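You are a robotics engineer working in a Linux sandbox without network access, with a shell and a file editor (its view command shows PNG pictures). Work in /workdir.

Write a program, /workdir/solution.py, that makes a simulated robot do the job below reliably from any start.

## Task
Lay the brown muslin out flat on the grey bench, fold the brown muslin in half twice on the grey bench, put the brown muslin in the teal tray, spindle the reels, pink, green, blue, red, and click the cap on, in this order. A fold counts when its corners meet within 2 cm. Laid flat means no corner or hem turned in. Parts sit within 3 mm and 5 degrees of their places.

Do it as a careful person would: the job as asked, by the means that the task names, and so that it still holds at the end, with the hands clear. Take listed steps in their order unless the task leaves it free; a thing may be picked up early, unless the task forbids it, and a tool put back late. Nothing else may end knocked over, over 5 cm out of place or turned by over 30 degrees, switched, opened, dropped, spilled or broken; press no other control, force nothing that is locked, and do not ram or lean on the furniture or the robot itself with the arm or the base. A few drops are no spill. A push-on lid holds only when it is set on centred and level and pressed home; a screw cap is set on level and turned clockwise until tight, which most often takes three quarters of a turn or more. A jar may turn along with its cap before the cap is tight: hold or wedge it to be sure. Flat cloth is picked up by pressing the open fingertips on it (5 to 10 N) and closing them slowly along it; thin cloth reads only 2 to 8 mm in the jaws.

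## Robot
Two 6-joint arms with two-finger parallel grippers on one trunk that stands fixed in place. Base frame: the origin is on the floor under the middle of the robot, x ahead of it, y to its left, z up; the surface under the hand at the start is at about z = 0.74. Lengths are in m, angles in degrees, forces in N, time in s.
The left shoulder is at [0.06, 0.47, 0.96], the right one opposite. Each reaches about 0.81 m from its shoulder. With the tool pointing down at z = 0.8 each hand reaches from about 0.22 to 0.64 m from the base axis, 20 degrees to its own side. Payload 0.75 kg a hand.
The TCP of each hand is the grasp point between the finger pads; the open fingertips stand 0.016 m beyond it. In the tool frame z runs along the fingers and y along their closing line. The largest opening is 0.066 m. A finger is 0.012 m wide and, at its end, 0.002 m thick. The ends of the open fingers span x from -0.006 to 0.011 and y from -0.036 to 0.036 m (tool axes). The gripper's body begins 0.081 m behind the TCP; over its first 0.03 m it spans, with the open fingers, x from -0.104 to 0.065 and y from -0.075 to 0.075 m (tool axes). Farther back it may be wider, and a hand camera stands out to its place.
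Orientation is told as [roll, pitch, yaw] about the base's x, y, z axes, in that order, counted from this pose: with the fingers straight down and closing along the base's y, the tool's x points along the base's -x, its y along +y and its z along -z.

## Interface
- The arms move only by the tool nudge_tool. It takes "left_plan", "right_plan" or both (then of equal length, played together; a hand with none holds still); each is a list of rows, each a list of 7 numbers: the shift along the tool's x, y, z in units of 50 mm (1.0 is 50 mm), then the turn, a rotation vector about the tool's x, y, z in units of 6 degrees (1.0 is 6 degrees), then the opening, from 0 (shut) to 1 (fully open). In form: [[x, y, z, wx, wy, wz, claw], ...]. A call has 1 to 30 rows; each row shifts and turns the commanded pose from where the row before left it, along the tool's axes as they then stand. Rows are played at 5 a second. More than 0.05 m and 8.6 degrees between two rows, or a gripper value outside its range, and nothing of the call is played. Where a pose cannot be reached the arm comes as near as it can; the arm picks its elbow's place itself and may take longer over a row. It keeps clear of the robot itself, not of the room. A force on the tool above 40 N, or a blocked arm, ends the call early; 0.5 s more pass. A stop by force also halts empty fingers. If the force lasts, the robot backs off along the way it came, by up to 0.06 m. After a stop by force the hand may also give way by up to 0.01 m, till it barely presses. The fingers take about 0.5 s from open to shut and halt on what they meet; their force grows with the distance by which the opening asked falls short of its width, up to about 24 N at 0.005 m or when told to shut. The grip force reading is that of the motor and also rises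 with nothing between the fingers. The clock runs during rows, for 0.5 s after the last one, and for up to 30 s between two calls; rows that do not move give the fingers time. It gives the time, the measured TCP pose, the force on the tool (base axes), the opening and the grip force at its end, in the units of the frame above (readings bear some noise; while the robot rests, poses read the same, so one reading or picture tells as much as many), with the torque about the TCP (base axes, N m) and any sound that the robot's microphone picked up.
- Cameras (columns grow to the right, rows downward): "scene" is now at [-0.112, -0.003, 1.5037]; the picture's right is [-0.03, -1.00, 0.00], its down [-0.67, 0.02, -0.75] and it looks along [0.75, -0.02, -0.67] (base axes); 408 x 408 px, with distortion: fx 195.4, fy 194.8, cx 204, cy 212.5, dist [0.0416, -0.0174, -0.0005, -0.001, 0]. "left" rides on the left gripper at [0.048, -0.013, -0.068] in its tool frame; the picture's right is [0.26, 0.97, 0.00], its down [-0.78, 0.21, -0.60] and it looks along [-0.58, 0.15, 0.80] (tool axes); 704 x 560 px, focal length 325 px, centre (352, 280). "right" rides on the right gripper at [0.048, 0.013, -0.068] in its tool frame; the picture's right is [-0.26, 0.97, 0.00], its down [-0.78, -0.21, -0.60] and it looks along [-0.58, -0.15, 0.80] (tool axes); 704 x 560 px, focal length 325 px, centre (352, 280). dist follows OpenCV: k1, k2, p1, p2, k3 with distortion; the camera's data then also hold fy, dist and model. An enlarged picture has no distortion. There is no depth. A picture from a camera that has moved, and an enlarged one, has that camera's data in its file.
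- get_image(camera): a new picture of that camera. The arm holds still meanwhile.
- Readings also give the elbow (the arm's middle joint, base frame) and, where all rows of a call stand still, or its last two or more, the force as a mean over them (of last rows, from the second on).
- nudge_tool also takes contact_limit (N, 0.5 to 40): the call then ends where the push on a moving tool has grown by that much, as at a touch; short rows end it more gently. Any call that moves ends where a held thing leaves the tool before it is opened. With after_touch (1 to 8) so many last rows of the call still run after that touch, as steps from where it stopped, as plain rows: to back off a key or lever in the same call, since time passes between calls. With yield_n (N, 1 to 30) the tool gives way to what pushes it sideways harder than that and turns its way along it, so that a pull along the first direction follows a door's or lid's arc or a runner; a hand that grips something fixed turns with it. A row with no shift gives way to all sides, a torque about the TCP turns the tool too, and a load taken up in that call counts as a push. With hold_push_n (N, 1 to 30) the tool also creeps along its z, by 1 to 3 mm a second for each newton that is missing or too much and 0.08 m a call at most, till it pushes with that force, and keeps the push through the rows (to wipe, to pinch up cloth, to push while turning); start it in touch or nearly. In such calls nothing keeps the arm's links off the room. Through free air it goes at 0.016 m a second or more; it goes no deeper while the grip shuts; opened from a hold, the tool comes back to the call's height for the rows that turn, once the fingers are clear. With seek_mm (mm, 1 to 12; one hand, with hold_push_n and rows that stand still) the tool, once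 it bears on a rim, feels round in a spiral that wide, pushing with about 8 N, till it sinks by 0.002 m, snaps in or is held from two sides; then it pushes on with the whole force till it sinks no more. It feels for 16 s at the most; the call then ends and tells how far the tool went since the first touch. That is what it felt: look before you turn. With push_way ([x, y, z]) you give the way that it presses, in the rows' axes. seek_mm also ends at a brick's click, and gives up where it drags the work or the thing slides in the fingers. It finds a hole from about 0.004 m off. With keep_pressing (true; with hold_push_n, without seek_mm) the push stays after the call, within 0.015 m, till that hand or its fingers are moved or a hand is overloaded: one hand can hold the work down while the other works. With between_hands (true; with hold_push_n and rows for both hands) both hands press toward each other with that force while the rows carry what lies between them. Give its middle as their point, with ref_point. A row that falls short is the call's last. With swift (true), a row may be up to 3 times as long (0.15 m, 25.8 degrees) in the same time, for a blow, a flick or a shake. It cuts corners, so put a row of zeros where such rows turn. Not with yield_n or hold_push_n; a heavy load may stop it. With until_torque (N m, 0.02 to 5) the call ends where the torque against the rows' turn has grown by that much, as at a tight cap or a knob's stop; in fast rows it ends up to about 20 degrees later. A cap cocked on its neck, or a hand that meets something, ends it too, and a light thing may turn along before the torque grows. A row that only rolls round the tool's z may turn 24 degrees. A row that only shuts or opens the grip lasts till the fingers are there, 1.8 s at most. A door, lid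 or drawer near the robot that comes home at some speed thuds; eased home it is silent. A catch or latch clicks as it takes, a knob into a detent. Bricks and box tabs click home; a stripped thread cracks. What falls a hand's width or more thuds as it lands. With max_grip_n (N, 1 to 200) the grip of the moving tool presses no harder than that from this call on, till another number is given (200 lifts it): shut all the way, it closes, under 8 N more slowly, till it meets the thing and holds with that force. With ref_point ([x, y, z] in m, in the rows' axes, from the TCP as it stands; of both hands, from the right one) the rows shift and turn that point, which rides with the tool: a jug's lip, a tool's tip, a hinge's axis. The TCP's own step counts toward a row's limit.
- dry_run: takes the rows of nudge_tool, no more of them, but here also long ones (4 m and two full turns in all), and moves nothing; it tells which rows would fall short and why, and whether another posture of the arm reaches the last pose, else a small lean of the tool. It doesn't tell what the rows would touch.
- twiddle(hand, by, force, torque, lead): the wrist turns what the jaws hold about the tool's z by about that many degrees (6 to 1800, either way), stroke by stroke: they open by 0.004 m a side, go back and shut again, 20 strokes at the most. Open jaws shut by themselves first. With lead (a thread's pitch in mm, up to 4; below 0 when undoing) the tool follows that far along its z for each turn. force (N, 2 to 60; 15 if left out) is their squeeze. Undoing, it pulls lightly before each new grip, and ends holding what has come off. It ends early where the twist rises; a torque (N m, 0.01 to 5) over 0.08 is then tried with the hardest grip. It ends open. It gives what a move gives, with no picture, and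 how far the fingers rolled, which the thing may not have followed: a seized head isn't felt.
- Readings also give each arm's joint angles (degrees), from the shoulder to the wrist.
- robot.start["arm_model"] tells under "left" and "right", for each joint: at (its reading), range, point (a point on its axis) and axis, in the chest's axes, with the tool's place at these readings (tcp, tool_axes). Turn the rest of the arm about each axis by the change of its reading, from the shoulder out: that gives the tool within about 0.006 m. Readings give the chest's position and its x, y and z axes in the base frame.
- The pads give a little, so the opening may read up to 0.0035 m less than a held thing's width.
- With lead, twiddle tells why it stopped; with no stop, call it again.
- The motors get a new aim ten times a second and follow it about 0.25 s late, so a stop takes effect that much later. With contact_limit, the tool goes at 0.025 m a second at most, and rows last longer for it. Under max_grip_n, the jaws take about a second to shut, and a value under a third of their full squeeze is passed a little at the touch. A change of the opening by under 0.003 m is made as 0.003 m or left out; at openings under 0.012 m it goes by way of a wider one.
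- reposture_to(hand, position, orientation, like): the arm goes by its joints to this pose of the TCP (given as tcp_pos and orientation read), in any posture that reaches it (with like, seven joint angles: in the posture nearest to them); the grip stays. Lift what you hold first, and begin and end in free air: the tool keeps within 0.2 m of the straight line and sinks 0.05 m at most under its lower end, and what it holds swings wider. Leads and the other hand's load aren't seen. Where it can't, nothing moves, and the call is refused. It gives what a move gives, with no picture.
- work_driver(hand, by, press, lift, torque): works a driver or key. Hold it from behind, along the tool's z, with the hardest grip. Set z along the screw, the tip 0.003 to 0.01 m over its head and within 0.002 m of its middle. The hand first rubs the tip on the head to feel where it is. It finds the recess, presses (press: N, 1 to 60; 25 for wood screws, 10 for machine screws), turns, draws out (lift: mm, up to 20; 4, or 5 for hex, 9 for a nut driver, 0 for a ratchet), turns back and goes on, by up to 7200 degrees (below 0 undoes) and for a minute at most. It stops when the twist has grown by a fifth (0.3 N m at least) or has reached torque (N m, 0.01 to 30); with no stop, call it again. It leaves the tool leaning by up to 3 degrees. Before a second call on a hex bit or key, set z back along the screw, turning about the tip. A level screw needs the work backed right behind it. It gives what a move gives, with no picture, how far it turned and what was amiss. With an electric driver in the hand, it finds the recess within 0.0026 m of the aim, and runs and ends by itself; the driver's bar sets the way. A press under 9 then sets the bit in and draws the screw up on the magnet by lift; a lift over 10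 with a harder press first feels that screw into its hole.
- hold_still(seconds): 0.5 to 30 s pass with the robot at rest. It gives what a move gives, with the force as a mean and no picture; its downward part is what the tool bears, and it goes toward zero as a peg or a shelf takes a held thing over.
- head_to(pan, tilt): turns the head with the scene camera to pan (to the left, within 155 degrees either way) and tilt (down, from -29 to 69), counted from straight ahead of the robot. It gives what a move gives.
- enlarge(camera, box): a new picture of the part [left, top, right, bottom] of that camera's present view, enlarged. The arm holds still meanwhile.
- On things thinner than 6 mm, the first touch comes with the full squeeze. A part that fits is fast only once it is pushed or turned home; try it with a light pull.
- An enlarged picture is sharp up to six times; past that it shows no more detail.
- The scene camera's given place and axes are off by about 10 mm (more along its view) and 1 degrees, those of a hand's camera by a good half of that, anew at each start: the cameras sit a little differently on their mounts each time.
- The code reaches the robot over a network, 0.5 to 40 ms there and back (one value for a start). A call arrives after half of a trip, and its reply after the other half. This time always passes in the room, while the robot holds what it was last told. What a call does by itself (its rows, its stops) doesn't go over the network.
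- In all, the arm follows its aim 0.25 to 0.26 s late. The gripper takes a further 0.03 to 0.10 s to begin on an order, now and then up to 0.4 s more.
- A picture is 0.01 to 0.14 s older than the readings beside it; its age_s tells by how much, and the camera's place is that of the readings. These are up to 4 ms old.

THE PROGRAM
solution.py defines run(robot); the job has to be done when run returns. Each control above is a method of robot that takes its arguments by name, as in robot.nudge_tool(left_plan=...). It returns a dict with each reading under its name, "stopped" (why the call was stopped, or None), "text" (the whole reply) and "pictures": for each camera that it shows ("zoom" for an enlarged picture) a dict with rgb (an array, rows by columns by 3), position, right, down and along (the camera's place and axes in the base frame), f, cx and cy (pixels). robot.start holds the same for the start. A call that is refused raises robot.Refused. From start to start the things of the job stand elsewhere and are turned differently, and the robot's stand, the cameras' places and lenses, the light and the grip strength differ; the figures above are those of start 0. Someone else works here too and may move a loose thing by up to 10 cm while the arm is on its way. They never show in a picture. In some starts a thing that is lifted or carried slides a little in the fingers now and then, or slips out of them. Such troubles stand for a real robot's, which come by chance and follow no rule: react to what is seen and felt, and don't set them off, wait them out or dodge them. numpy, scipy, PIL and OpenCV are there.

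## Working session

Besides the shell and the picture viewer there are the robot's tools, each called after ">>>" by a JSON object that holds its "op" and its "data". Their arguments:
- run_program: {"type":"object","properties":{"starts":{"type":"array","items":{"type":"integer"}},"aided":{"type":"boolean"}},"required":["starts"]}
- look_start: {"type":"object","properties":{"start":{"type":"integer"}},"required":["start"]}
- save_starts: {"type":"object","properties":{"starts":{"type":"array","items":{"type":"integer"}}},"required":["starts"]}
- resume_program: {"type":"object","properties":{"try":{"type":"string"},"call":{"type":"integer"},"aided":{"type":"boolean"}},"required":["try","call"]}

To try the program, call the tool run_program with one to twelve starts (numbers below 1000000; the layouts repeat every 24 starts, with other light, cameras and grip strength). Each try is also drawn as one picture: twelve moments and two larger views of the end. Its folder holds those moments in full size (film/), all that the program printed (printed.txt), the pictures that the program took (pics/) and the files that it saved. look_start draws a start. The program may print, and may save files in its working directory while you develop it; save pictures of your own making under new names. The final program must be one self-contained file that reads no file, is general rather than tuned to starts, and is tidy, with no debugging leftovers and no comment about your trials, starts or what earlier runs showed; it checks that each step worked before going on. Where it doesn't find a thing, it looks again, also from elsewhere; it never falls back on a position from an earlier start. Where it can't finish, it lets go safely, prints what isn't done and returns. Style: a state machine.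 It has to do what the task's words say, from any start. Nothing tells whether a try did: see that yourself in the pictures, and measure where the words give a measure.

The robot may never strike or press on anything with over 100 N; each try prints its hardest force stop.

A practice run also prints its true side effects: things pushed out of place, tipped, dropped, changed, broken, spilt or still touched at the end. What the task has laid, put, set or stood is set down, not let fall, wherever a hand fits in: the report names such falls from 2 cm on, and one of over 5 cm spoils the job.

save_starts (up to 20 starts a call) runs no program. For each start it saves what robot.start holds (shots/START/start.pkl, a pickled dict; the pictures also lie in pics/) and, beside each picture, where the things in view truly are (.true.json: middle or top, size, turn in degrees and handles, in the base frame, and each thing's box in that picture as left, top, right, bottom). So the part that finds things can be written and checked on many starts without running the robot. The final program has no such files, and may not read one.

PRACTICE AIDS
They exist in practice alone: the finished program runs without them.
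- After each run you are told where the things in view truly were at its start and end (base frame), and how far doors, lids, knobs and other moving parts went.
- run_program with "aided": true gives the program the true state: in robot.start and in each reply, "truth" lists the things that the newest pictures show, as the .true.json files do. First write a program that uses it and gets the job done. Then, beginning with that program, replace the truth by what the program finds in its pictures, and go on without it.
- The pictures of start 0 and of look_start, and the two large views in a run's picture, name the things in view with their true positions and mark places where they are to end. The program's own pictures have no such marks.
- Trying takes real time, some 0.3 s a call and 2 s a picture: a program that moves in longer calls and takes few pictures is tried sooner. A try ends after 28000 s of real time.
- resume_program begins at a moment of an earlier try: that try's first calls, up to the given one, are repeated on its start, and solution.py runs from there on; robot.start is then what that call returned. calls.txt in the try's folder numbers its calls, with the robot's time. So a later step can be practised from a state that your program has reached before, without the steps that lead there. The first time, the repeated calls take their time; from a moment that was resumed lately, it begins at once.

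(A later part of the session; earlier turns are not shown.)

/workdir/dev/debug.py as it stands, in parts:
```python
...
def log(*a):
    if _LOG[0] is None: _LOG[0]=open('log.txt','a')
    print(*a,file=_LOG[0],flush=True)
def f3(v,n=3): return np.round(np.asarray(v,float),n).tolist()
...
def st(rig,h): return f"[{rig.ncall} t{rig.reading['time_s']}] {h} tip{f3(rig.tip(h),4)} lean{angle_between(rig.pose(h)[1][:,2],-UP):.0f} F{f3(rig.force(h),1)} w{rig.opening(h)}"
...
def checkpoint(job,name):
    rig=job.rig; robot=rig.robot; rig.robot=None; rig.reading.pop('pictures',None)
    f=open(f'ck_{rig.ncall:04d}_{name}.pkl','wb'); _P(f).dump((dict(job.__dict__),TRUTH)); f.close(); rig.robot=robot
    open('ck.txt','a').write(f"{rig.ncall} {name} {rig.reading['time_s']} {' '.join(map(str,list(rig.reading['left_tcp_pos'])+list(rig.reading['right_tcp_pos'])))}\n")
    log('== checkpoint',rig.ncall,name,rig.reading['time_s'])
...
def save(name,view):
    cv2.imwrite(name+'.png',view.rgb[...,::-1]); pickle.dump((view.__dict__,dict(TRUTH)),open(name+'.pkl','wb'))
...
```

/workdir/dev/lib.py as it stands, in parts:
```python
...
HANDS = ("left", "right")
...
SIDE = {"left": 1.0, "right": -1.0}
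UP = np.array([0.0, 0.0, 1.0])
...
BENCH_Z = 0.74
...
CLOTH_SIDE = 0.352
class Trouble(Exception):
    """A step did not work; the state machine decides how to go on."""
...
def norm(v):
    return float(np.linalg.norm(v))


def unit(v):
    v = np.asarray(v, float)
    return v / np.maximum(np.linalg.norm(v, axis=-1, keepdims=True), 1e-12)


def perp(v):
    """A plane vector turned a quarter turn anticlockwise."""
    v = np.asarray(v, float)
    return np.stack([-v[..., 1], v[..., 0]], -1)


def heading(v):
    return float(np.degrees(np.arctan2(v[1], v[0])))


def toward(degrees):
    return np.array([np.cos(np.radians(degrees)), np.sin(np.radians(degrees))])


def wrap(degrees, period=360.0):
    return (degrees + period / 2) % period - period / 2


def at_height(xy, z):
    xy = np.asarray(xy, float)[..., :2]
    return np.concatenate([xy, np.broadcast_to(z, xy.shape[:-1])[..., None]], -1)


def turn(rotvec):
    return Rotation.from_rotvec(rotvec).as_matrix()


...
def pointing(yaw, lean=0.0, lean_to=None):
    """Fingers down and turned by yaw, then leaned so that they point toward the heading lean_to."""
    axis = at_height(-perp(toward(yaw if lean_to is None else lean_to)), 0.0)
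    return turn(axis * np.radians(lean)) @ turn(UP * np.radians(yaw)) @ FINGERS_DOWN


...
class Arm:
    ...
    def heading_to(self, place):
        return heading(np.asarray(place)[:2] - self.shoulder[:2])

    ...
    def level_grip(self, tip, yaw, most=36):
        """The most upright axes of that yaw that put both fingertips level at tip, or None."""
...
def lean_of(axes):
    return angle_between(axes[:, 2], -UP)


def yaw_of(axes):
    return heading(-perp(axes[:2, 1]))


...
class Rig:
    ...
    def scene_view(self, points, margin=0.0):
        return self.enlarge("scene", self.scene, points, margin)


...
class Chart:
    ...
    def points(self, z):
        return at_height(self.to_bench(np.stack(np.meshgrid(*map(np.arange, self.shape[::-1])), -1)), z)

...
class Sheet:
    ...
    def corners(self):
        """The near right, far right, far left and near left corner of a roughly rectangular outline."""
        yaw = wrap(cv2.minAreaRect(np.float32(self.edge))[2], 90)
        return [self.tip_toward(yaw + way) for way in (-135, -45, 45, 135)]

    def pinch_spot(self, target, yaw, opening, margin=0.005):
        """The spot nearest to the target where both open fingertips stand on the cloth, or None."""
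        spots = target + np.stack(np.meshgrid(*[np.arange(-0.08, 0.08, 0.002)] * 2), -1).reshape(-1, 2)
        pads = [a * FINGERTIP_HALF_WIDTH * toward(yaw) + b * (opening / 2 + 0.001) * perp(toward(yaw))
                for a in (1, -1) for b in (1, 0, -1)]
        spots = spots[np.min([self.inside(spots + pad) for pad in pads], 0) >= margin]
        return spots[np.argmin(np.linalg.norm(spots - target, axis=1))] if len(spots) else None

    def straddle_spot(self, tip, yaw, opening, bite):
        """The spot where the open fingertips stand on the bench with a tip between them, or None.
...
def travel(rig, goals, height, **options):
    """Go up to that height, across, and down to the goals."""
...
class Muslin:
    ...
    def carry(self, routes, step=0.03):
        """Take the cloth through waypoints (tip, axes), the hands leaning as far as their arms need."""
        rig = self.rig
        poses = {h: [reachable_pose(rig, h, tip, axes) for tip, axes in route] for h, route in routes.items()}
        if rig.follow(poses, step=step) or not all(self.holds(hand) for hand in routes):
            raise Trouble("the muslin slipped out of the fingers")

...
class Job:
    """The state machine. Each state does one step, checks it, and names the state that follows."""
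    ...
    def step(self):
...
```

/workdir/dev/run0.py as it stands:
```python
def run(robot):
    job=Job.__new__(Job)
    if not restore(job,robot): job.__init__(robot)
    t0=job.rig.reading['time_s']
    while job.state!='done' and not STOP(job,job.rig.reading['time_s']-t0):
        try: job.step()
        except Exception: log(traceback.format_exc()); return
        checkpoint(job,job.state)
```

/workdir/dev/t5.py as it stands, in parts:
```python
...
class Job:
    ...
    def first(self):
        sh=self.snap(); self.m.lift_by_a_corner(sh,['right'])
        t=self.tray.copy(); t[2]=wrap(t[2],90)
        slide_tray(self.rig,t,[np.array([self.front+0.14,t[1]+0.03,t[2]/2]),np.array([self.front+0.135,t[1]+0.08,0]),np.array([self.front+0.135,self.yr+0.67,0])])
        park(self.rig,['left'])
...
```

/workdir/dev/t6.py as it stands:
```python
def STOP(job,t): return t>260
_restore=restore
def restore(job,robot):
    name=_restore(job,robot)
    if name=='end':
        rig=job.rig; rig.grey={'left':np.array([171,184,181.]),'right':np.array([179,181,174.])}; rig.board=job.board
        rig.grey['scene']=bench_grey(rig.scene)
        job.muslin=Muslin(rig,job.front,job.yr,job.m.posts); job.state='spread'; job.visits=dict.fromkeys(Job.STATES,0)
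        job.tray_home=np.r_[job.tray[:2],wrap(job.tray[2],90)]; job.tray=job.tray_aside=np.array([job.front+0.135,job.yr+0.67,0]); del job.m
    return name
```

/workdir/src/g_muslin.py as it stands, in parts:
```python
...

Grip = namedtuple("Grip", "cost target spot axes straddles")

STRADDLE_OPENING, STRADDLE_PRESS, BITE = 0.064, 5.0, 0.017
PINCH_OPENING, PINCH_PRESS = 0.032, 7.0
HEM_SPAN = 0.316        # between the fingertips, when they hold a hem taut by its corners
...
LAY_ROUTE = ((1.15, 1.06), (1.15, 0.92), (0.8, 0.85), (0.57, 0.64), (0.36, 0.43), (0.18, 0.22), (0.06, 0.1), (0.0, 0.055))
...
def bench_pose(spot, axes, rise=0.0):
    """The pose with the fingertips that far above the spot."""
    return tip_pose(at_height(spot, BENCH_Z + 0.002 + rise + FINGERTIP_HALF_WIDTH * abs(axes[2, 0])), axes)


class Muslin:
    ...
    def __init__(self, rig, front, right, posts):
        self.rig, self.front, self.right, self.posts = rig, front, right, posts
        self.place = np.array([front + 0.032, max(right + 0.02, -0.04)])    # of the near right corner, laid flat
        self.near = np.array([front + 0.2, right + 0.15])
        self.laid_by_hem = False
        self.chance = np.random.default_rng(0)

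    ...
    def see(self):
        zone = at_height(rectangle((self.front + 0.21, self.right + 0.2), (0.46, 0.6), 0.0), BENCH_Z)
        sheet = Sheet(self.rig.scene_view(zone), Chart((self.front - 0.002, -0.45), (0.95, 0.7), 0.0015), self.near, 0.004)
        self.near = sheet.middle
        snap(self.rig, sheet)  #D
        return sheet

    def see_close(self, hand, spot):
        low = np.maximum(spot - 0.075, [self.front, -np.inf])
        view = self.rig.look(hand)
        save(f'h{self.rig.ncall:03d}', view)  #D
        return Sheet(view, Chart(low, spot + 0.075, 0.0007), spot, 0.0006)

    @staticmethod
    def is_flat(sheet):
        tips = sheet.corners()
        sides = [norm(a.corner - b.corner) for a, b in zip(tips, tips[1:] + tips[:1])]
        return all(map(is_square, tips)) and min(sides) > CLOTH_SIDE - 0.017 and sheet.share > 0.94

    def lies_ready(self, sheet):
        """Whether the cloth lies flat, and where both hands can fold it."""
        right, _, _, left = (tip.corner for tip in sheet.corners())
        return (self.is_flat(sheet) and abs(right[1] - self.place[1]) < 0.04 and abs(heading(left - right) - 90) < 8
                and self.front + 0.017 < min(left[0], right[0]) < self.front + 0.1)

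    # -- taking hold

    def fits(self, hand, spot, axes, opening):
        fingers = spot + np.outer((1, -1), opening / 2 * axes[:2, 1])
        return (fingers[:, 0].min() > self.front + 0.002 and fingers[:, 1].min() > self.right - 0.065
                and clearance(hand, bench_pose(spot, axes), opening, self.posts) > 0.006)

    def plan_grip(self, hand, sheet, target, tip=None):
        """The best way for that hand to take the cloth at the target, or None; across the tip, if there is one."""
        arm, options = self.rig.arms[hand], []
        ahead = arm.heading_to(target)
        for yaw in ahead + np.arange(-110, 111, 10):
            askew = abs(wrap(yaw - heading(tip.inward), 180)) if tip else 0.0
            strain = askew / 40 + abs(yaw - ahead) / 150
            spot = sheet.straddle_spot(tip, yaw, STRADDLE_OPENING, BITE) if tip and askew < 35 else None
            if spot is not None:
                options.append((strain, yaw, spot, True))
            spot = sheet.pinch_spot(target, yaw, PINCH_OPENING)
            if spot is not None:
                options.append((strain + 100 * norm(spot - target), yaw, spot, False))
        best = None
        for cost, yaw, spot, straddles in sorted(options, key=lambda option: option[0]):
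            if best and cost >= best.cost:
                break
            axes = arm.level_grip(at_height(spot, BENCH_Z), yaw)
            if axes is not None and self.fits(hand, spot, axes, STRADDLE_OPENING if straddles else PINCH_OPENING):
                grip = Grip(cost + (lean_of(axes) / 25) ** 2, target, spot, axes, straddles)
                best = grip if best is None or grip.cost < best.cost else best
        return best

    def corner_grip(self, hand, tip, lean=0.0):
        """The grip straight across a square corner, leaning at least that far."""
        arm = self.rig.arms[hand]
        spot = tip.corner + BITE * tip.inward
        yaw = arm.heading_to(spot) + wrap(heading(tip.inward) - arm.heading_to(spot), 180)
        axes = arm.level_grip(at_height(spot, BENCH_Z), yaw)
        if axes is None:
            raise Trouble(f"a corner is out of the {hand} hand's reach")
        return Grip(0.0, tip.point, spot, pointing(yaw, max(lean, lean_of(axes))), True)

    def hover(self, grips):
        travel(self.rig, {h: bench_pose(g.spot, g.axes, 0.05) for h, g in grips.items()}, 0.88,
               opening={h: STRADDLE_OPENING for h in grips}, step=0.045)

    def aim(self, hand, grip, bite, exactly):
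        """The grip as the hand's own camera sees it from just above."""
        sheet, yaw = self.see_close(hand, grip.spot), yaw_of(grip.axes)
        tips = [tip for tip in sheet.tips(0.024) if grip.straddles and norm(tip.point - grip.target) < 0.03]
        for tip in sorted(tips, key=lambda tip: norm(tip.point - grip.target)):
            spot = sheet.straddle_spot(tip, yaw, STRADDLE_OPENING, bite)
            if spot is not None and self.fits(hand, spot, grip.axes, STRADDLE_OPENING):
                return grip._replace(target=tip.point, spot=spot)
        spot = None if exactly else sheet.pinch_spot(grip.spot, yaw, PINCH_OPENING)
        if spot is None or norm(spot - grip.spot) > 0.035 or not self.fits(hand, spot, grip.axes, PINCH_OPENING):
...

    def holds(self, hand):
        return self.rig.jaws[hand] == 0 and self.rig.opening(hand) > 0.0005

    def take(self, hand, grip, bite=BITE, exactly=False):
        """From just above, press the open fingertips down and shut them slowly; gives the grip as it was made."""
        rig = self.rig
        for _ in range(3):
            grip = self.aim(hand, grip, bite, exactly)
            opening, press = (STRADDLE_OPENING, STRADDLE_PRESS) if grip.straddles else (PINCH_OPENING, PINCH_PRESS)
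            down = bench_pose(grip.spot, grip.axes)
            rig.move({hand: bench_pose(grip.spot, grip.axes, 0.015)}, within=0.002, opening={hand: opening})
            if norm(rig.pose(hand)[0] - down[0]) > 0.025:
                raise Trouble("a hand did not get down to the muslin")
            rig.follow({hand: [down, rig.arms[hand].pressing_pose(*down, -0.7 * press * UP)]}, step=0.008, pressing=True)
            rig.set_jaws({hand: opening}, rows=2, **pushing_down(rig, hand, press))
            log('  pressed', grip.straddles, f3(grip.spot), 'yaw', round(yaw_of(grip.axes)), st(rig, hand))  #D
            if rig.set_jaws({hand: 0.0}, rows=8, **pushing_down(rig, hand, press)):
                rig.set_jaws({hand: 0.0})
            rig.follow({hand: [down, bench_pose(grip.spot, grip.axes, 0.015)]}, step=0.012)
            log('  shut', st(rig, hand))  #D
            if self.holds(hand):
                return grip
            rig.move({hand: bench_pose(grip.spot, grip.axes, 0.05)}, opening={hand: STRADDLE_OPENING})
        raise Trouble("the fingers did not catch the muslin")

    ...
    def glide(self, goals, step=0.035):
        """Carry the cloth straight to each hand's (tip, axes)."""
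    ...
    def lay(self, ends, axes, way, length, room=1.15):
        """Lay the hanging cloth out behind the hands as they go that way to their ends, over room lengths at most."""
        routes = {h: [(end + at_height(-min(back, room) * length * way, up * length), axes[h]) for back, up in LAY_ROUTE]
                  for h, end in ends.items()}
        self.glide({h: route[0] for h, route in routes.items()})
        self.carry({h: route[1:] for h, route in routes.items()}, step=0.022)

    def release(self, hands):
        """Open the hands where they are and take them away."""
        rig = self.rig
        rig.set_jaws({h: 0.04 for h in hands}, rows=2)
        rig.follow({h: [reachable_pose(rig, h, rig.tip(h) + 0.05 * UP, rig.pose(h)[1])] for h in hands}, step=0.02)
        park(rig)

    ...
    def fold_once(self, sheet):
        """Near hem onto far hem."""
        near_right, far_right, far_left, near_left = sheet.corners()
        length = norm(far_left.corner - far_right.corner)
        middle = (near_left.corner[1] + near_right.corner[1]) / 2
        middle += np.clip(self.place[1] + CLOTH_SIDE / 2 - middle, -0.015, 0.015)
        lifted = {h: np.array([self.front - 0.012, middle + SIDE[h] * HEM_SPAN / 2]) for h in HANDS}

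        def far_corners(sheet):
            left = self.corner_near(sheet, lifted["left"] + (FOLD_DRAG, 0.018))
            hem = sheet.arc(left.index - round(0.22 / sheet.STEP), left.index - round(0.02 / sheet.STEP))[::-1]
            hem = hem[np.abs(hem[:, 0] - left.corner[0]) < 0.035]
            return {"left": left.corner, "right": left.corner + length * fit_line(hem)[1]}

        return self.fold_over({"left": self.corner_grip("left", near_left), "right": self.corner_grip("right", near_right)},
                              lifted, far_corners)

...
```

```bash
cd /workdir && python - <<'E'
import re
s=open('src/g_muslin.py').read()
s=s.replace('Grip = namedtuple("Grip", "cost target spot axes straddles")','Grip = namedtuple("Grip", "cost target spot axes opening straddles")')
old=s[s.index('    def plan_grip(self'):s.index('    def holds(self')]
new='''    @staticmethod
    def straddles(sheet, tip, yaw, bite):
        """Spots and openings for a grip across the tip, the best first."""
        ways = ((sheet.straddle_spot(tip, yaw, opening, share * bite), opening)
                for share in (1.0, 0.85, 0.7) for opening in (STRADDLE_OPENING, 0.054))
        return ((spot, opening) for spot, opening in ways if spot is not None)

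    def plan_grip(self, hand, sheet, target, tip=None):
        """The best way for that hand to take the cloth at the target, or None; across the tip, if there is one."""
        arm, options = self.rig.arms[hand], []
        ahead = arm.heading_to(target)
        for yaw in ahead + np.arange(-110, 111, 10):
            askew = abs(wrap(yaw - heading(tip.inward), 180)) if tip else 0.0
            strain = askew / 40 + abs(yaw - ahead) / 150
            if tip and askew < 35:
                options += [(strain + rank / 5, yaw, spot, opening, True)
                            for rank, (spot, opening) in enumerate(self.straddles(sheet, tip, yaw, BITE))]
            spot = sheet.pinch_spot(target, yaw, PINCH_OPENING)
            if spot is not None:
                options.append((strain + 100 * norm(spot - target), yaw, spot, PINCH_OPENING, False))
        best = None
        for cost, yaw, spot, opening, straddles in sorted(options, key=lambda option: option[0]):
            if best and cost >= best.cost:
                break
            axes = arm.level_grip(at_height(spot, BENCH_Z), yaw)
            if axes is not None and self.fits(hand, spot, axes, opening):
                grip = Grip(cost + (lean_of(axes) / 25) ** 2, target, spot, axes, opening, straddles)
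                best = grip if best is None or grip.cost < best.cost else best
        return best

    def corner_grip(self, hand, tip, lean=0.0):
        """The grip straight across a square corner, leaning at least that far."""
        arm = self.rig.arms[hand]
        spot = tip.corner + BITE * tip.inward
        yaw = arm.heading_to(spot) + wrap(heading(tip.inward) - arm.heading_to(spot), 180)
        axes = arm.level_grip(at_height(spot, BENCH_Z), yaw)
        if axes is None:
            raise Trouble(f"a corner is out of the {hand} hand's reach")
        return Grip(0.0, tip.point, spot, pointing(yaw, max(lean, lean_of(axes))), STRADDLE_OPENING, True)

    def hover(self, grips):
        travel(self.rig, {h: bench_pose(g.spot, g.axes, 0.05) for h, g in grips.items()}, 0.88,
               opening={h: STRADDLE_OPENING for h in grips}, step=0.045)

    def aim(self, hand, grip, bite, exactly):
        """The grip as the hand's own camera sees it from just above."""
        sheet, yaw = self.see_close(hand, grip.spot), yaw_of(grip.axes)
        tips = [tip for tip in sheet.tips(0.024) if grip.straddles and norm(tip.point - grip.target) < 0.03]
        for tip in sorted(tips, key=lambda tip: norm(tip.point - grip.target)):
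            for spot, opening in self.straddles(sheet, tip, yaw, bite):
                if self.fits(hand, spot, grip.axes, opening):
                    return grip._replace(target=tip.point, spot=spot, opening=opening)
        spot = None if exactly else sheet.pinch_spot(grip.spot, yaw, PINCH_OPENING)
        if spot is None or norm(spot - grip.spot) > 0.035 or not self.fits(hand, spot, grip.axes, PINCH_OPENING):
            raise Trouble("the muslin is not where it was seen")
        return grip._replace(spot=spot, opening=PINCH_OPENING, straddles=False)

'''
s=s.replace(old,new)
s=s.replace("opening, press = (STRADDLE_OPENING, STRADDLE_PRESS) if grip.straddles else (PINCH_OPENING, PINCH_PRESS)","opening, press = grip.opening, STRADDLE_PRESS if grip.straddles else PINCH_PRESS")
s=s.replace("middle += np.clip(self.place[1] + CLOTH_SIDE / 2 - middle, -0.015, 0.015)","middle += np.clip(self.place[1] + CLOTH_SIDE / 2 - middle, -0.05, 0.05)")
open('src/g_muslin.py','w').write(s)
E
cat > dev/run1.py <<'E'
def next_experiment():
    for k in range(1000):
        try: os.close(os.open(f'/workdir/dev/exp/{k}',os.O_CREAT|os.O_EXCL)); return k
        except FileExistsError: pass
def run(robot):
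    job=Job.__new__(Job)
    if not restore(job,robot): job.__init__(robot)
    k=next_experiment(); log('experiment',k)
    try: EXPERIMENTS[k%len(EXPERIMENTS)](job)
    except Exception: log(traceback.format_exc())
    checkpoint(job,job.state)
def steps(job,state,n):
    job.state=state
    for _ in range(n):
        job.step(); checkpoint(job,job.state)
        if job.state in('spread','done'): break
E
cat build.py; mkdir -p dev/exp
cat > dev/t7.py <<'E'
exec(open('/workdir/dev/t6.py').read()); exec(open('/workdir/dev/run1.py').read())
def flip(yaw,cut):
    def go(job):
        m,rig=job.muslin,job.rig; sh=m.see(); nr,_,_,nl=sh.corners()
        grips={'left':m.corner_grip('left',nl),'right':m.corner_grip('right',nr)}
        m.hover(grips); grips={h:m.take(h,grips[h],exactly=True) for h in HANDS}
        axes={h:pointing(-SIDE[h]*yaw) for h in HANDS}; middle=m.place[1]+CLOTH_SIDE/2-0.02; apart=HEM_SPAN-0.006; length=0.335
        m.glide({h:(at_height(grips[h].spot+(0.07,0),BENCH_Z+0.15),grips[h].axes) for h in HANDS})
        m.glide({h:(np.array([m.front+0.17,middle+SIDE[h]*apart/2,BENCH_Z+0.37]),axes[h]) for h in HANDS})
        x=m.place[0]+length; ends={h:np.array([x,middle+SIDE[h]*apart/2,BENCH_Z]) for h in HANDS}
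        global LAY_ROUTE
        if cut: LAY_ROUTE=LAY_ROUTE[:4]+cut
        m.lay(ends,axes,toward(0),length,(x-m.front)/length); log(st(rig,'left'),st(rig,'right')); m.see()
        m.release(HANDS); m.see()
    return go
EXPERIMENTS=[lambda job:steps(job,'fold_once',4),flip(95,None),flip(45,((0.36,0.43),(0.15,0.3),(0.1,0.26))),flip(110,((0.36,0.43),(0.15,0.28),(0.05,0.2)))]
E
python build.py dev/t7.py; rm -f dev/exp/*
```

```text
import glob,sys
code=''.join(open(f).read() for f in sorted(glob.glob('/workdir/src/[a-y]_*.py')))
clean=''.join(l for l in code.splitlines(True) if not l.rstrip().endswith('#D'))
open('/workdir/dev/lib.py','w').write(clean)
if len(sys.argv)>1:
    code+='\n\n'+open('/workdir/dev/debug.py').read()+'\n\n'+open('/workdir/dev/run0.py').read()+''.join(open(f).read() for f in sys.argv[1:])
else:
    code=clean+open('/workdir/src/z_run.py').read()
open('/workdir/solution.py','w').write(code)
```

>>> {"op": "resume_program", "data": {"try": "014_start14", "call": 136, "aided": true}}

```text
start 14: the program ran to its end; ended at 336 s after 81 calls; force stops 0; side effects: none; picture: runs/026_start14/film.png
truly, at the start (base frame, m): brown muslin middle [0.536, 0.073, 0.763], its own corners [[0.502, 0.062, 0.741], [0.557, -0.037, 0.756], [0.5, 0.121, 0.789], [0.489, 0.205, 0.746]], 18% lying open; grey bench top [0.68, 0.035, 0.74], turned -90.0 degrees; tray top [0.434, 0.324, 0.745], turned -90.0 degrees; pink lace reel middle [0.422, -0.282, 0.76], turned -176.0 degrees; green lace reel middle [0.311, -0.159, 0.756], turned -144.0 degrees; blue lace reel middle [0.392, -0.385, 0.756], turned -86.0 degrees; red lace reel middle [0.314, -0.298, 0.758], turned -81.0 degrees; wooden end cap middle [0.47, -0.183, 0.757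], turned -60.0 degrees; small project board middle [0.47, -0.27, 0.744], turned -90.0 degrees; reel spindle middle [0.56, -0.245, 0.805], turned -90.0 degrees; teal tray middle [0.434, 0.324, 0.755], turned -90.0 degrees
truly, at the end (base frame, m): brown muslin middle [0.373, 0.205, 0.761], its own corners [[0.399, 0.135, 0.751], [0.424, 0.125, 0.741], [0.499, 0.364, 0.752], [0.416, 0.27, 0.746]], 22% lying open; grey bench top [0.68, 0.035, 0.74], turned -90.0 degrees; tray top [0.426, 0.299, 0.745], turned -88.0 degrees; pink lace reel middle [0.422, -0.282, 0.76], turned -176.0 degrees; green lace reel middle [0.311, -0.159, 0.756], turned -144.0 degrees; blue lace reel middle [0.392, -0.385, 0.756], turned -86.0 degrees; red lace reel middle [0.314, -0.298, 0.758], turned -81.0 degrees; wooden end cap middle [0.47, -0.183, 0.757], turned -60.0 degrees; small project board middle [0.47, -0.27, 0.744], turned -90.0 degrees; reel spindle middle [0.56, -0.245, 0.805], turned -90.0 degrees; teal tray middle [0.426, 0.299, 0.755], turned -88.0 degrees; yellow t-shirt middle [0.643, 0.549, 0.772], its own corners (two of the hem, then the upper outer ends) [[0.564, 0.545, 0.741], [0.636, 0.553, 0.741], [0.692, 0.451, 0.741], [0.588, 0.626, 0.741]], the middle of its top edge [0.727, 0.527, 0.745], 20% lying open
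```

>>> {"op": "resume_program", "data": {"try": "014_start14", "call": 136, "aided": true}}

```text
start 14: the program ran to its end; ended at 269 s after 26 calls; force stops 0; side effects: ck tray was pushed out of place; picture: runs/027_start14/film.png
truly, at the start (base frame, m): brown muslin middle [0.536, 0.073, 0.763], its own corners [[0.502, 0.062, 0.741], [0.557, -0.037, 0.756], [0.5, 0.121, 0.789], [0.489, 0.205, 0.746]], 18% lying open; grey bench top [0.68, 0.035, 0.74], turned -90.0 degrees; tray top [0.434, 0.324, 0.745], turned -90.0 degrees; pink lace reel middle [0.422, -0.282, 0.76], turned -176.0 degrees; green lace reel middle [0.311, -0.159, 0.756], turned -144.0 degrees; blue lace reel middle [0.392, -0.385, 0.756], turned -86.0 degrees; red lace reel middle [0.314, -0.298, 0.758], turned -81.0 degrees; wooden end cap middle [0.47, -0.183, 0.757], turned -60.0 degrees; small project board middle [0.47, -0.27, 0.744], turned -90.0 degrees; reel spindle middle [0.56, -0.245, 0.805], turned -90.0 degrees; teal tray middle [0.434, 0.324, 0.755], turned -90.0 degrees
truly, at the end (base frame, m): brown muslin middle [0.498, 0.121, 0.743], its own corners [[0.66, -0.045, 0.741], [0.331, -0.05, 0.741], [0.338, 0.308, 0.743], [0.642, 0.276, 0.77]], 84% lying open; grey bench top [0.68, 0.035, 0.74], turned -90.0 degrees; tray top [0.418, 0.573, 0.745], turned -89.0 degrees; pink lace reel middle [0.422, -0.282, 0.76], turned -176.0 degrees; green lace reel middle [0.311, -0.159, 0.756], turned -144.0 degrees; blue lace reel middle [0.392, -0.385, 0.756], turned -86.0 degrees; red lace reel middle [0.314, -0.298, 0.758], turned -81.0 degrees; wooden end cap middle [0.47, -0.183, 0.757], turned -60.0 degrees; teal tray middle [0.418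, 0.573, 0.755], turned -89.0 degrees; small project board middle [0.47, -0.27, 0.744], turned -90.0 degrees; reel spindle middle [0.56, -0.245, 0.805], turned -90.0 degrees; yellow t-shirt middle [0.643, 0.549, 0.772], its own corners (two of the hem, then the upper outer ends) [[0.564, 0.545, 0.741], [0.636, 0.553, 0.741], [0.692, 0.451, 0.741], [0.588, 0.626, 0.741]], the middle of its top edge [0.727, 0.527, 0.745], 20% lying open
```

>>> {"op": "resume_program", "data": {"try": "014_start14", "call": 136, "aided": true}}

```text
start 14: the program ran to its end; ended at 261 s after 26 calls; force stops 0; side effects: ck tray was pushed out of place; picture: runs/028_start14/film.png
truly, at the start (base frame, m): brown muslin middle [0.536, 0.073, 0.763], its own corners [[0.502, 0.062, 0.741], [0.557, -0.037, 0.756], [0.5, 0.121, 0.789], [0.489, 0.205, 0.746]], 18% lying open; grey bench top [0.68, 0.035, 0.74], turned -90.0 degrees; tray top [0.434, 0.324, 0.745], turned -90.0 degrees; pink lace reel middle [0.422, -0.282, 0.76], turned -176.0 degrees; green lace reel middle [0.311, -0.159, 0.756], turned -144.0 degrees; blue lace reel middle [0.392, -0.385, 0.756], turned -86.0 degrees; red lace reel middle [0.314, -0.298, 0.758], turned -81.0 degrees; wooden end cap middle [0.47, -0.183, 0.757], turned -60.0 degrees; small project board middle [0.47, -0.27, 0.744], turned -90.0 degrees; reel spindle middle [0.56, -0.245, 0.805], turned -90.0 degrees; teal tray middle [0.434, 0.324, 0.755], turned -90.0 degrees
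truly, at the end (base frame, m): brown muslin middle [0.511, 0.115, 0.742], its own corners [[0.577, -0.055, 0.742], [0.348, -0.064, 0.741], [0.347, 0.292, 0.742], [0.571, 0.254, 0.742]], 81% lying open; grey bench top [0.68, 0.035, 0.74], turned -90.0 degrees; tray top [0.418, 0.573, 0.745], turned -89.0 degrees; pink lace reel middle [0.422, -0.282, 0.76], turned -176.0 degrees; green lace reel middle [0.311, -0.159, 0.756], turned -144.0 degrees; blue lace reel middle [0.392, -0.385, 0.756], turned -86.0 degrees; red lace reel middle [0.314, -0.298, 0.758], turned -81.0 degrees; wooden end cap middle [0.47, -0.183, 0.757], turned -60.0 degrees; teal tray middle [0.418, 0.573, 0.755], turned -89.0 degrees; small project board middle [0.47, -0.27, 0.744], turned -90.0 degrees; reel spindle middle [0.56, -0.245, 0.805], turned -90.0 degrees; yellow t-shirt middle [0.643, 0.549, 0.772], its own corners (two of the hem, then the upper outer ends) [[0.564, 0.545, 0.741], [0.636, 0.553, 0.741], [0.692, 0.451, 0.741], [0.588, 0.626, 0.741]], the middle of its top edge [0.727, 0.527, 0.745], 20% lying open
```

>>> {"op": "resume_program", "data": {"try": "014_start14", "call": 136, "aided": true}}

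```text
start 14: the program ran to its end; ended at 263 s after 26 calls; force stops 0; side effects: ck tray was pushed out of place; picture: runs/029_start14/film.png
truly, at the start (base frame, m): brown muslin middle [0.536, 0.073, 0.763], its own corners [[0.502, 0.062, 0.741], [0.557, -0.037, 0.756], [0.5, 0.121, 0.789], [0.489, 0.205, 0.746]], 18% lying open; grey bench top [0.68, 0.035, 0.74], turned -90.0 degrees; tray top [0.434, 0.324, 0.745], turned -90.0 degrees; pink lace reel middle [0.422, -0.282, 0.76], turned -176.0 degrees; green lace reel middle [0.311, -0.159, 0.756], turned -144.0 degrees; blue lace reel middle [0.392, -0.385, 0.756], turned -86.0 degrees; red lace reel middle [0.314, -0.298, 0.758], turned -81.0 degrees; wooden end cap middle [0.47, -0.183, 0.757], turned -60.0 degrees; small project board middle [0.47, -0.27, 0.744], turned -90.0 degrees; reel spindle middle [0.56, -0.245, 0.805], turned -90.0 degrees; teal tray middle [0.434, 0.324, 0.755], turned -90.0 degrees
truly, at the end (base frame, m): brown muslin middle [0.499, 0.124, 0.742], its own corners [[0.675, -0.045, 0.754], [0.343, -0.037, 0.741], [0.331, 0.305, 0.742], [0.589, 0.286, 0.742]], 89% lying open; grey bench top [0.68, 0.035, 0.74], turned -90.0 degrees; tray top [0.418, 0.573, 0.745], turned -89.0 degrees; pink lace reel middle [0.422, -0.282, 0.76], turned -176.0 degrees; green lace reel middle [0.311, -0.159, 0.756], turned -144.0 degrees; blue lace reel middle [0.392, -0.385, 0.756], turned -86.0 degrees; red lace reel middle [0.314, -0.298, 0.758], turned -81.0 degrees; wooden end cap middle [0.47, -0.183, 0.757], turned -60.0 degrees; teal tray middle [0.418, 0.573, 0.755], turned -89.0 degrees; small project board middle [0.47, -0.27, 0.744], turned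 -90.0 degrees; reel spindle middle [0.56, -0.245, 0.805], turned -90.0 degrees; yellow t-shirt middle [0.643, 0.549, 0.772], its own corners (two of the hem, then the upper outer ends) [[0.564, 0.545, 0.741], [0.636, 0.553, 0.741], [0.692, 0.451, 0.741], [0.588, 0.626, 0.741]], the middle of its top edge [0.727, 0.527, 0.745], 20% lying open
```

```bash
cd /workdir && for r in 026 027 028 029; do echo "#### $r"; cat runs/${r}_start14/log.txt; done
```

```text
#### 026
restore /workdir/runs/015_start14/ck_0136_end.pkl 0.0002
experiment 0
s137 share 0.98 (0.297,-0.090 a84 c2.0 b4.3) (0.646,-0.088 a95 c0.6 b0.8) (0.633,0.266 a91 c0.6 b2.0) (0.294,0.252 a85 c2.5 b3.9)
     true [[0.302, -0.092, 0.741], [0.651, -0.092, 0.741], [0.637, 0.265, 0.741], [0.292, 0.254, 0.752]] open 0.96 top 0.752
  pressed True [0.305, 0.24] yaw -45 [143 t229.9] left tip[0.3021, 0.2409, 0.7427] lean0 F[1.6, -2.5, 6.5] w0.0538
  shut [145 t235.0] left tip[0.2995, 0.2438, 0.7512] lean1 F[0.3, -0.8, -1.8] w0.0014
  pressed True [0.304, -0.077] yaw 46 [149 t238.4] right tip[0.3024, -0.0797, 0.7431] lean1 F[-0.9, -3.1, 4.9] w0.0534
  shut [151 t243.2] right tip[0.2976, -0.0788, 0.746] lean2 F[0.3, 1.7, -1.7] w0.0016
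s153 share 0.36 (0.378,-0.042 a87 c3.1 b7.4) (0.445,-0.016 a68 c3.9 b6.3) (0.439,0.393 a64 c4.3 b9.2) (0.408,0.387 a106 c7.1 b4.1)
     true [[0.266, -0.033, 0.944], [0.497, -0.028, 0.742], [0.481, 0.325, 0.741], [0.258, 0.301, 0.947]] open 0.6 top 0.955
  lower corners [0.478, 0.319] [0.495, -0.034] lifted [0.266, 0.288, 0.938] [0.27, -0.029, 0.936]
  over [0.418, 0.295, 0.768] [0.436, -0.013, 0.776]
s157 share 0.49 (0.329,-0.036 a99 c1.2 b3.9) (0.448,-0.029 a140 c4.7 b0.2) (0.472,0.337 a32 c5.6 b2.2) (0.311,0.319 a99 c1.6 b2.8)
     true [[0.432, -0.017, 0.785], [0.497, -0.029, 0.741], [0.479, 0.325, 0.741], [0.41, 0.307, 0.777]] open 0.51 top 0.787
== checkpoint 160 fold_twice 255.8
s161 share 0.5 (0.322,-0.037 a90 c0.6 b3.7) (0.495,-0.026 a92 c0.7 b1.3) (0.484,0.325 a81 c1.3 b8.5) (0.310,0.318 a98 c1.5 b3.5)
     true [[0.483, -0.02, 0.754], [0.497, -0.029, 0.741], [0.479, 0.325, 0.741], [0.477, 0.313, 0.753]] open 0.51 top 0.757
  pressed True [0.483, -0.015] yaw -42 [168 t264.7] left tip[0.4822, -0.0154, 0.7437] lean18 F[1.4, -1.7, 6.6] w0.0643
  shut [170 t269.4] left tip[0.4824, -0.0126, 0.7469] lean17 F[5.1, -5.2, -2.3] w0.0013
  pressed True [0.329, -0.026] yaw 49 [174 t273.0] right tip[0.3273, -0.0265, 0.7462] lean30 F[2.8, 5.1, 4.1] w0.0637
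  shut [176 t276.9] right tip[0.3259, -0.0305, 0.7484] lean29 F[1.9, 2.3, -2.8] w0.0021
s178 share 0.36 (0.307,0.062 a138 c1.3 b3.1) (0.618,-0.112 a142 c3.8 b4.4) (0.673,-0.070 a89 c9.5 b1.1) (0.311,0.157 a100 c1.9 b4.2)
     true [[0.461, -0.021, 0.936], [0.482, -0.057, 0.937], [0.482, 0.16, 0.741], [0.479, 0.148, 0.753]] open 0.31 top 0.949
  lower corners [0.486, 0.162] [0.31, 0.157] lifted [0.479, -0.056, 0.938] [0.334, -0.062, 0.938]
  over [0.47, 0.09, 0.764] [0.337, 0.096, 0.775]
s182 share 0.04 (0.277,0.102 a17 c6.4 b35.2) (0.444,0.108 a119 c4.7 b3.3) (0.464,0.160 a73 c4.1 b0.1) (0.307,0.155 a87 c9.0 b6.4)
     true [[0.464, 0.081, 0.744], [0.473, 0.088, 0.762], [0.481, 0.161, 0.741], [0.479, 0.149, 0.752]] open 0.25 top 0.79
== checkpoint 185 stow 289.5
s186 share 0.25 (0.312,0.006 a108 c0.6 b3.9) (0.507,-0.021 a56 c4.1 b7.8) (0.479,0.161 a93 c6.3 b3.0) (0.308,0.155 a95 c1.6 b5.0)
     true [[0.469, 0.08, 0.744], [0.49, 0.115, 0.758], [0.481, 0.161, 0.741], [0.48, 0.15, 0.75]] open 0.26 top 0.787
  pressed True [0.469, 0.151] yaw 50 [191 t295.7] left tip[0.4689, 0.1524, 0.7423] lean0 F[-1.4, -0.1, 7.8] w0.0645
   STOP 192 stopped in row 6 (left hand): the held thing left the tool; the commanded pose is now the measured one
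  shut [194 t300.4] left tip[0.4698, 0.1516, 0.7528] lean0 F[3.4, -2.1, -2.3] w0.0018
in tray [[0.396, 0.405, 0.752], [0.423, 0.401, 0.741], [0.491, 0.639, 0.753], [0.407, 0.545, 0.746]]
== checkpoint 204 move_tray_back 318.6
  tray gripped [211 t326.9] left tip[0.4222, 0.6957, 0.7635] lean1 F[0.7, 0.1, 1.7] w0.0047
home [[0.4, 0.136, 0.751], [0.425, 0.126, 0.741], [0.5, 0.365, 0.752], [0.417, 0.271, 0.746]]
== checkpoint 217 done 336.0
== checkpoint 217 done 336.0
#### 027
restore /workdir/runs/015_start14/ck_0136_end.pkl 0.0002
experiment 1
s137 share 0.98 (0.297,-0.091 a84 c1.9 b4.4) (0.646,-0.088 a95 c0.7 b1.0) (0.633,0.266 a91 c0.6 b1.9) (0.294,0.252 a86 c2.5 b3.9)
     true [[0.302, -0.092, 0.741], [0.651, -0.092, 0.741], [0.637, 0.265, 0.741], [0.292, 0.254, 0.752]] open 0.96 top 0.752
  pressed True [0.305, 0.239] yaw -45 [145 t231.3] left tip[0.3073, 0.2355, 0.7438] lean1 F[-0.6, 0.4, 3.8] w0.0539
  shut [147 t236.2] left tip[0.3065, 0.2357, 0.7524] lean1 F[1.6, -1.5, -2.3] w0.0016
  pressed True [0.306, -0.081] yaw 46 [151 t239.6] right tip[0.3038, -0.0811, 0.7428] lean0 F[1.5, 2.7, 4.0] w0.0534
  shut [153 t248.7] right tip[0.3002, -0.0856, 0.7469] lean2 F[1.4, 2.0, -1.9] w0.0022
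[157 t260.8] left tip[0.6464, 0.2664, 0.764] lean9 F[-0.1, 0.2, 0.6] w0.0013 [157 t260.8] right tip[0.6465, -0.0347, 0.7565] lean45 F[-1.9, -0.7, 0.6] w0.0021
s158 share 0.86 (0.333,-0.047 a91 c0.6 b1.2) (0.673,-0.016 a43 c5.0 b2.1) (0.693,0.270 a65 c3.4 b2.9) (0.339,0.309 a90 c0.5 b2.7)
     true [[0.651, -0.044, 0.752], [0.333, -0.049, 0.741], [0.339, 0.309, 0.742], [0.645, 0.273, 0.78]] open 0.83 top 0.788
s162 share 0.85 (0.333,-0.047 a91 c0.7 b0.6) (0.679,-0.043 a34 c3.8 b14.4) (0.687,0.285 a48 c3.6 b4.4) (0.339,0.308 a90 c0.6 b2.4)
     true [[0.662, -0.044, 0.741], [0.333, -0.049, 0.741], [0.339, 0.309, 0.743], [0.643, 0.277, 0.77]] open 0.84 top 0.77
== checkpoint 162 spread 268.5
#### 028
restore /workdir/runs/015_start14/ck_0136_end.pkl 0.0002
experiment 2
s137 share 0.98 (0.297,-0.091 a84 c1.9 b4.4) (0.646,-0.088 a95 c0.7 b1.0) (0.633,0.266 a91 c0.6 b1.9) (0.294,0.252 a86 c2.5 b3.9)
     true [[0.302, -0.092, 0.741], [0.651, -0.092, 0.741], [0.637, 0.265, 0.741], [0.292, 0.254, 0.752]] open 0.96 top 0.752
  pressed True [0.305, 0.239] yaw -45 [145 t231.3] left tip[0.3073, 0.2355, 0.7438] lean1 F[-0.6, 0.4, 3.8] w0.0539
  shut [147 t236.2] left tip[0.3064, 0.2357, 0.7522] lean1 F[1.6, -1.4, -2.3] w0.0016
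  pressed True [0.306, -0.081] yaw 46 [151 t239.6] right tip[0.3044, -0.0824, 0.7427] lean0 F[1.0, 2.5, 6.5] w0.0534
  shut [153 t244.3] right tip[0.3002, -0.0885, 0.7465] lean2 F[-0.3, 1.5, -2.3] w0.0016
[157 t254.9] left tip[0.6096, 0.2693, 0.8298] lean2 F[-7.3, 2.4, -0.1] w0.0015 [157 t254.9] right tip[0.6117, -0.0357, 0.821] lean32 F[-3.3, -2.7, 1.1] w0.0016
s158 share 1.0 (0.350,-0.062 a92 c0.7 b1.4) (0.724,0.000 a84 c3.0 b0.7) (0.747,0.326 a40 c10.7 b2.3) (0.348,0.293 a90 c0.9 b2.4)
     true [[0.607, -0.041, 0.823], [0.35, -0.063, 0.741], [0.348, 0.293, 0.742], [0.605, 0.274, 0.846]] open 0.77 top 0.854
s162 share 0.84 (0.351,-0.062 a91 c1.1 b1.2) (0.641,-0.055 a100 c0.7 b2.3) (0.612,0.293 a127 c5.8 b0.6) (0.349,0.293 a89 c0.7 b2.3)
     true [[0.579, -0.054, 0.742], [0.35, -0.063, 0.741], [0.348, 0.293, 0.742], [0.572, 0.255, 0.742]] open 0.81 top 0.763
== checkpoint 162 spread 260.8
#### 029
restore /workdir/runs/015_start14/ck_0136_end.pkl 0.0002
experiment 3
s137 share 0.98 (0.297,-0.090 a84 c2.0 b4.3) (0.646,-0.088 a95 c0.6 b0.8) (0.633,0.266 a91 c0.6 b2.0) (0.294,0.252 a85 c2.5 b3.9)
     true [[0.302, -0.092, 0.741], [0.651, -0.092, 0.741], [0.637, 0.265, 0.741], [0.292, 0.254, 0.752]] open 0.96 top 0.752
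  pressed True [0.305, 0.24] yaw -45 [143 t229.9] left tip[0.302, 0.2413, 0.743] lean1 F[0.1, -0.2, 8.7] w0.054
  shut [145 t233.7] left tip[0.2979, 0.2435, 0.7493] lean2 F[1.4, -0.4, -3.0] w0.0011
  pressed True [0.305, -0.079] yaw 46 [150 t237.9] right tip[0.3034, -0.0793, 0.7429] lean0 F[-0.1, 0.5, 3.8] w0.0534
   STOP 151 stopped in row 7 (right hand): the held thing left the tool; the commanded pose is now the measured one
  shut [153 t242.8] right tip[0.3025, -0.0815, 0.753] lean1 F[0.8, 0.9, -2.1] w0.0016
[157 t255.0] left tip[0.6282, 0.2681, 0.8094] lean3 F[-7.9, 2.3, -0.4] w0.001 [157 t255.0] right tip[0.6304, -0.0395, 0.8044] lean35 F[0.1, 0.3, 2.0] w0.0016
s158 share 0.98 (0.329,-0.046 a96 c4.8 b9.2) (0.698,-0.024 a83 c1.6 b1.3) (0.717,0.289 a48 c4.5 b0.7) (0.332,0.305 a92 c0.7 b2.3)
     true [[0.632, -0.048, 0.807], [0.343, -0.036, 0.741], [0.331, 0.306, 0.742], [0.633, 0.279, 0.819]] open 0.8 top 0.826
s162 share 0.92 (0.335,-0.050 a98 c4.9 b8.2) (0.692,-0.039 a75 c1.8 b2.8) (0.640,0.298 a91 c1.3 b1.4) (0.332,0.305 a90 c0.6 b2.3)
     true [[0.677, -0.044, 0.754], [0.344, -0.036, 0.741], [0.332, 0.306, 0.742], [0.59, 0.287, 0.742]] open 0.89 top 0.768
== checkpoint 162 spread 263.1
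```

```bash
cd /workdir/runs/026_start14 && ../../m 4 380 s153.png s157.png s161.png s178.png s182.png s186.png p*.png tray1.png ../027_start14/s162.png ../028_start14/s162.png ../029_start14/s162.png tray2.png; ls
```

```text
calls.txt
ck.txt
ck_0160_fold_twice.pkl
ck_0185_stow.pkl
ck_0204_move_tray_back.pkl
ck_0217_done.pkl
film
film.png
h139.pkl
h139.png
h146.pkl
h146.png
h163.pkl
h163.png
h171.pkl
h171.png
h188.pkl
h188.png
log.txt
o154left.pkl
o154left.png
o155right.pkl
o155right.png
o179left.pkl
o179left.png
o180right.pkl
o180right.png
p197.pkl
p197.png
pics
printed.txt
s137.pkl
s137.png
s153.pkl
s153.png
s157.pkl
s157.png
s161.pkl
s161.png
s178.pkl
s178.png
s182.pkl
s182.png
s186.pkl
s186.png
solution.py
tray1.pkl
tray1.png
tray2.pkl
tray2.png
```

View /workdir/view/a.png

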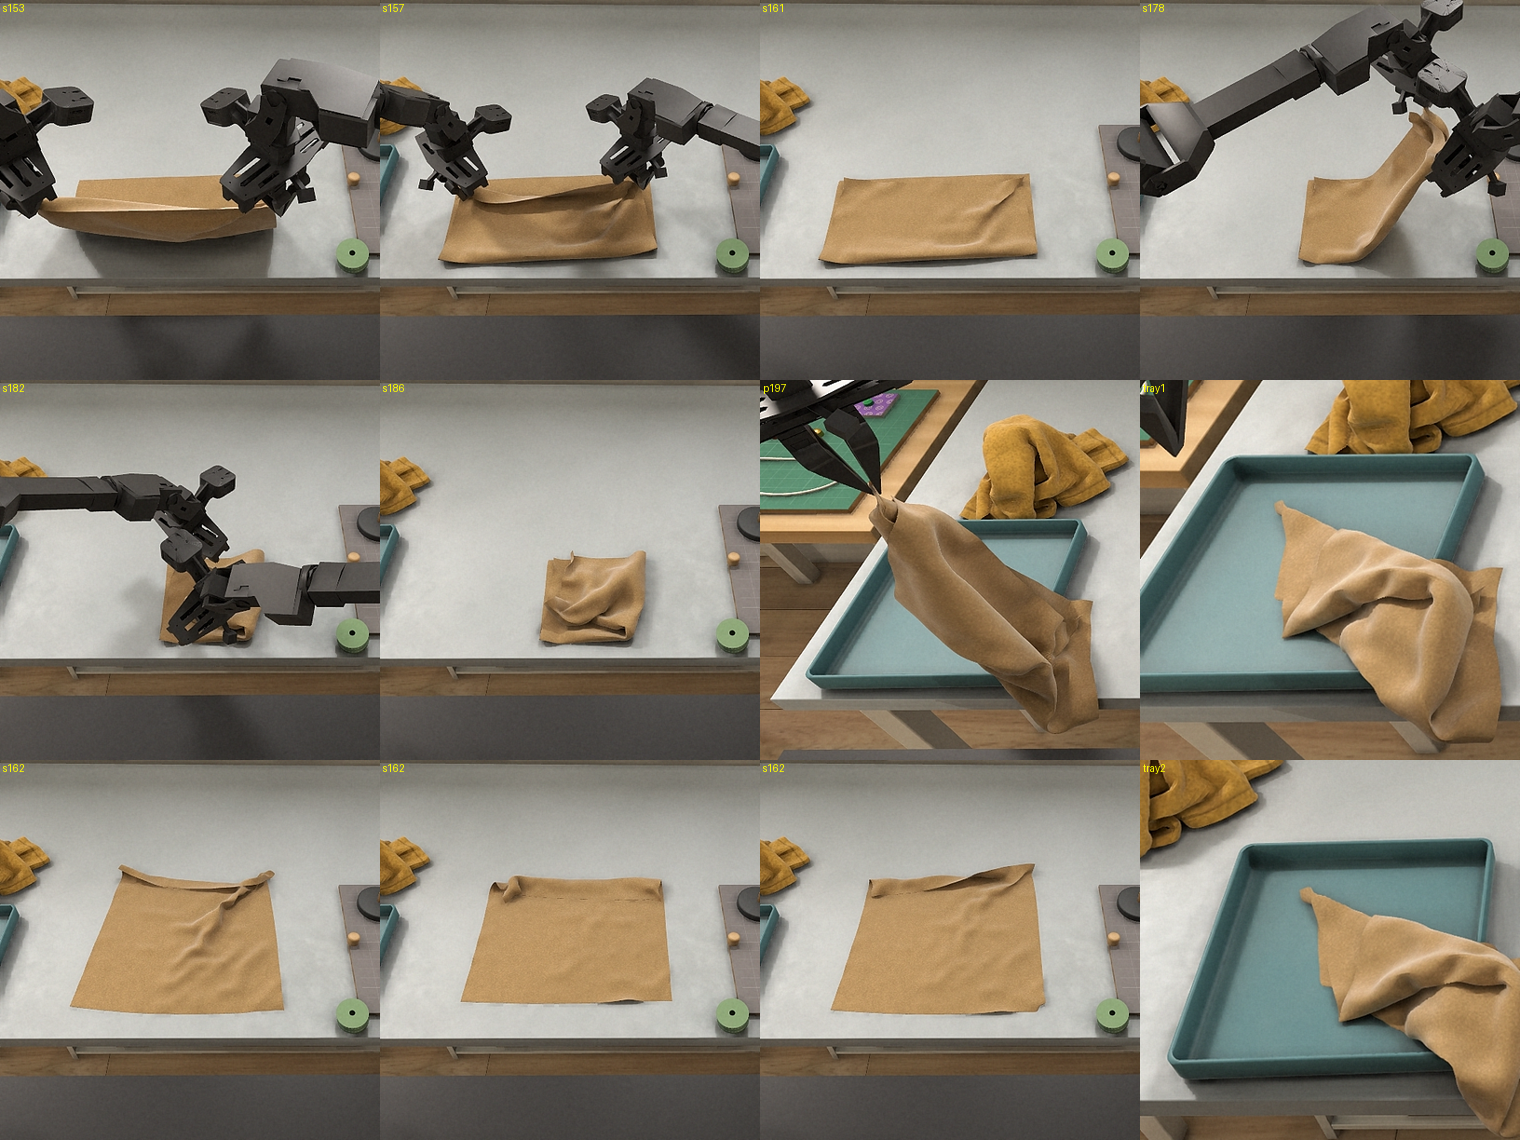

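```bash
cd /workdir && cat > dev/t8.py <<'E'
exec(open('/workdir/dev/t6.py').read()); exec(open('/workdir/dev/run1.py').read())
DRAPE=((1.35,1.15),(1.15,0.98),(0.8,0.8),(0.55,0.55),(0.3,0.3),(0.12,0.15),(0.0,0.1))
def mfold(job,points,insets,yaws,leans,end,way,opening=0.032,press=7.0):
    global PINCH_PRESS; PINCH_PRESS=press
    m,rig=job.muslin,job.rig; grips={}
    across=unit(points['left']-points['right'])
    for h in HANDS:
        spot=points[h]-SIDE[h]*insets[h]*across
        axes=rig.arms[h].level_grip(at_height(spot,BENCH_Z),yaws[h],48); log(h,f3(spot),yaws[h],axes is not None and lean_of(axes))
        grips[h]=Grip(0,spot,spot,pointing(yaws[h],max(leans[h],lean_of(axes))),opening,False)
    m.aim=lambda h,g,b,e:(m.see_close(h,g.spot),g)[1]
    m.hover(grips)
    for h in HANDS: m.take(h,grips[h])
    span=norm(grips['left'].spot-grips['right'].spot)-0.004; L=0.16
    m.glide({h:(at_height((grips['left'].spot+grips['right'].spot)/2+SIDE[h]*span/2*across,BENCH_Z+0.19),grips[h].axes) for h in HANDS},step=0.02)
    m.see(); save(f'p{rig.ncall:03d}', rig.scene_view(rig.tip('left') - [0, 0, 0.1], 0.3))
    new=perp(way)*np.sign(perp(way)@across)
    routes={h:[(at_height(end+SIDE[h]*span/2*new-back*L*way,BENCH_Z+up*L),turn(UP*np.radians(heading(new)-heading(across)))@grips[h].axes) for back,up in DRAPE] for h in HANDS}
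    m.glide({h:r[0] for h,r in routes.items()},step=0.025); m.carry({h:r[1:] for h,r in routes.items()},step=0.015)
    m.see(); m.release(HANDS); del m.aim
    return m.see()
def first(job):
    m=job.muslin; nr,fr,fl,nl=[t.corner for t in m.see().corners()]
    sh=mfold(job,{'left':(nl+fl)/2,'right':(nr+fr)/2},{'left':0.012,'right':0.012},{'left':-90,'right':90},{'left':0,'right':0},np.array([m.front+0.045,m.right+0.185]),toward(180))
    checkpoint(job,'folded')
    return sh
def second(job,sh,**k):
    m=job.muslin; nr,fr,fl,nl=[t.corner for t in sh.corners()]
    p={'left':(fr+fl)/2,'right':(nr+nl)/2}; yaw=heading(p['left']-p['right'])
    return mfold(job,p,{'left':0.018,'right':0.018},{'left':yaw,'right':yaw},{'left':0,'right':35},np.array([m.front+0.12,m.right+0.02]),toward(-90),**k)
EXPERIMENTS=[lambda job:second(job,first(job))]
E
python build.py dev/t8.py; rm -f dev/exp/*
```

```text
(no output)
```

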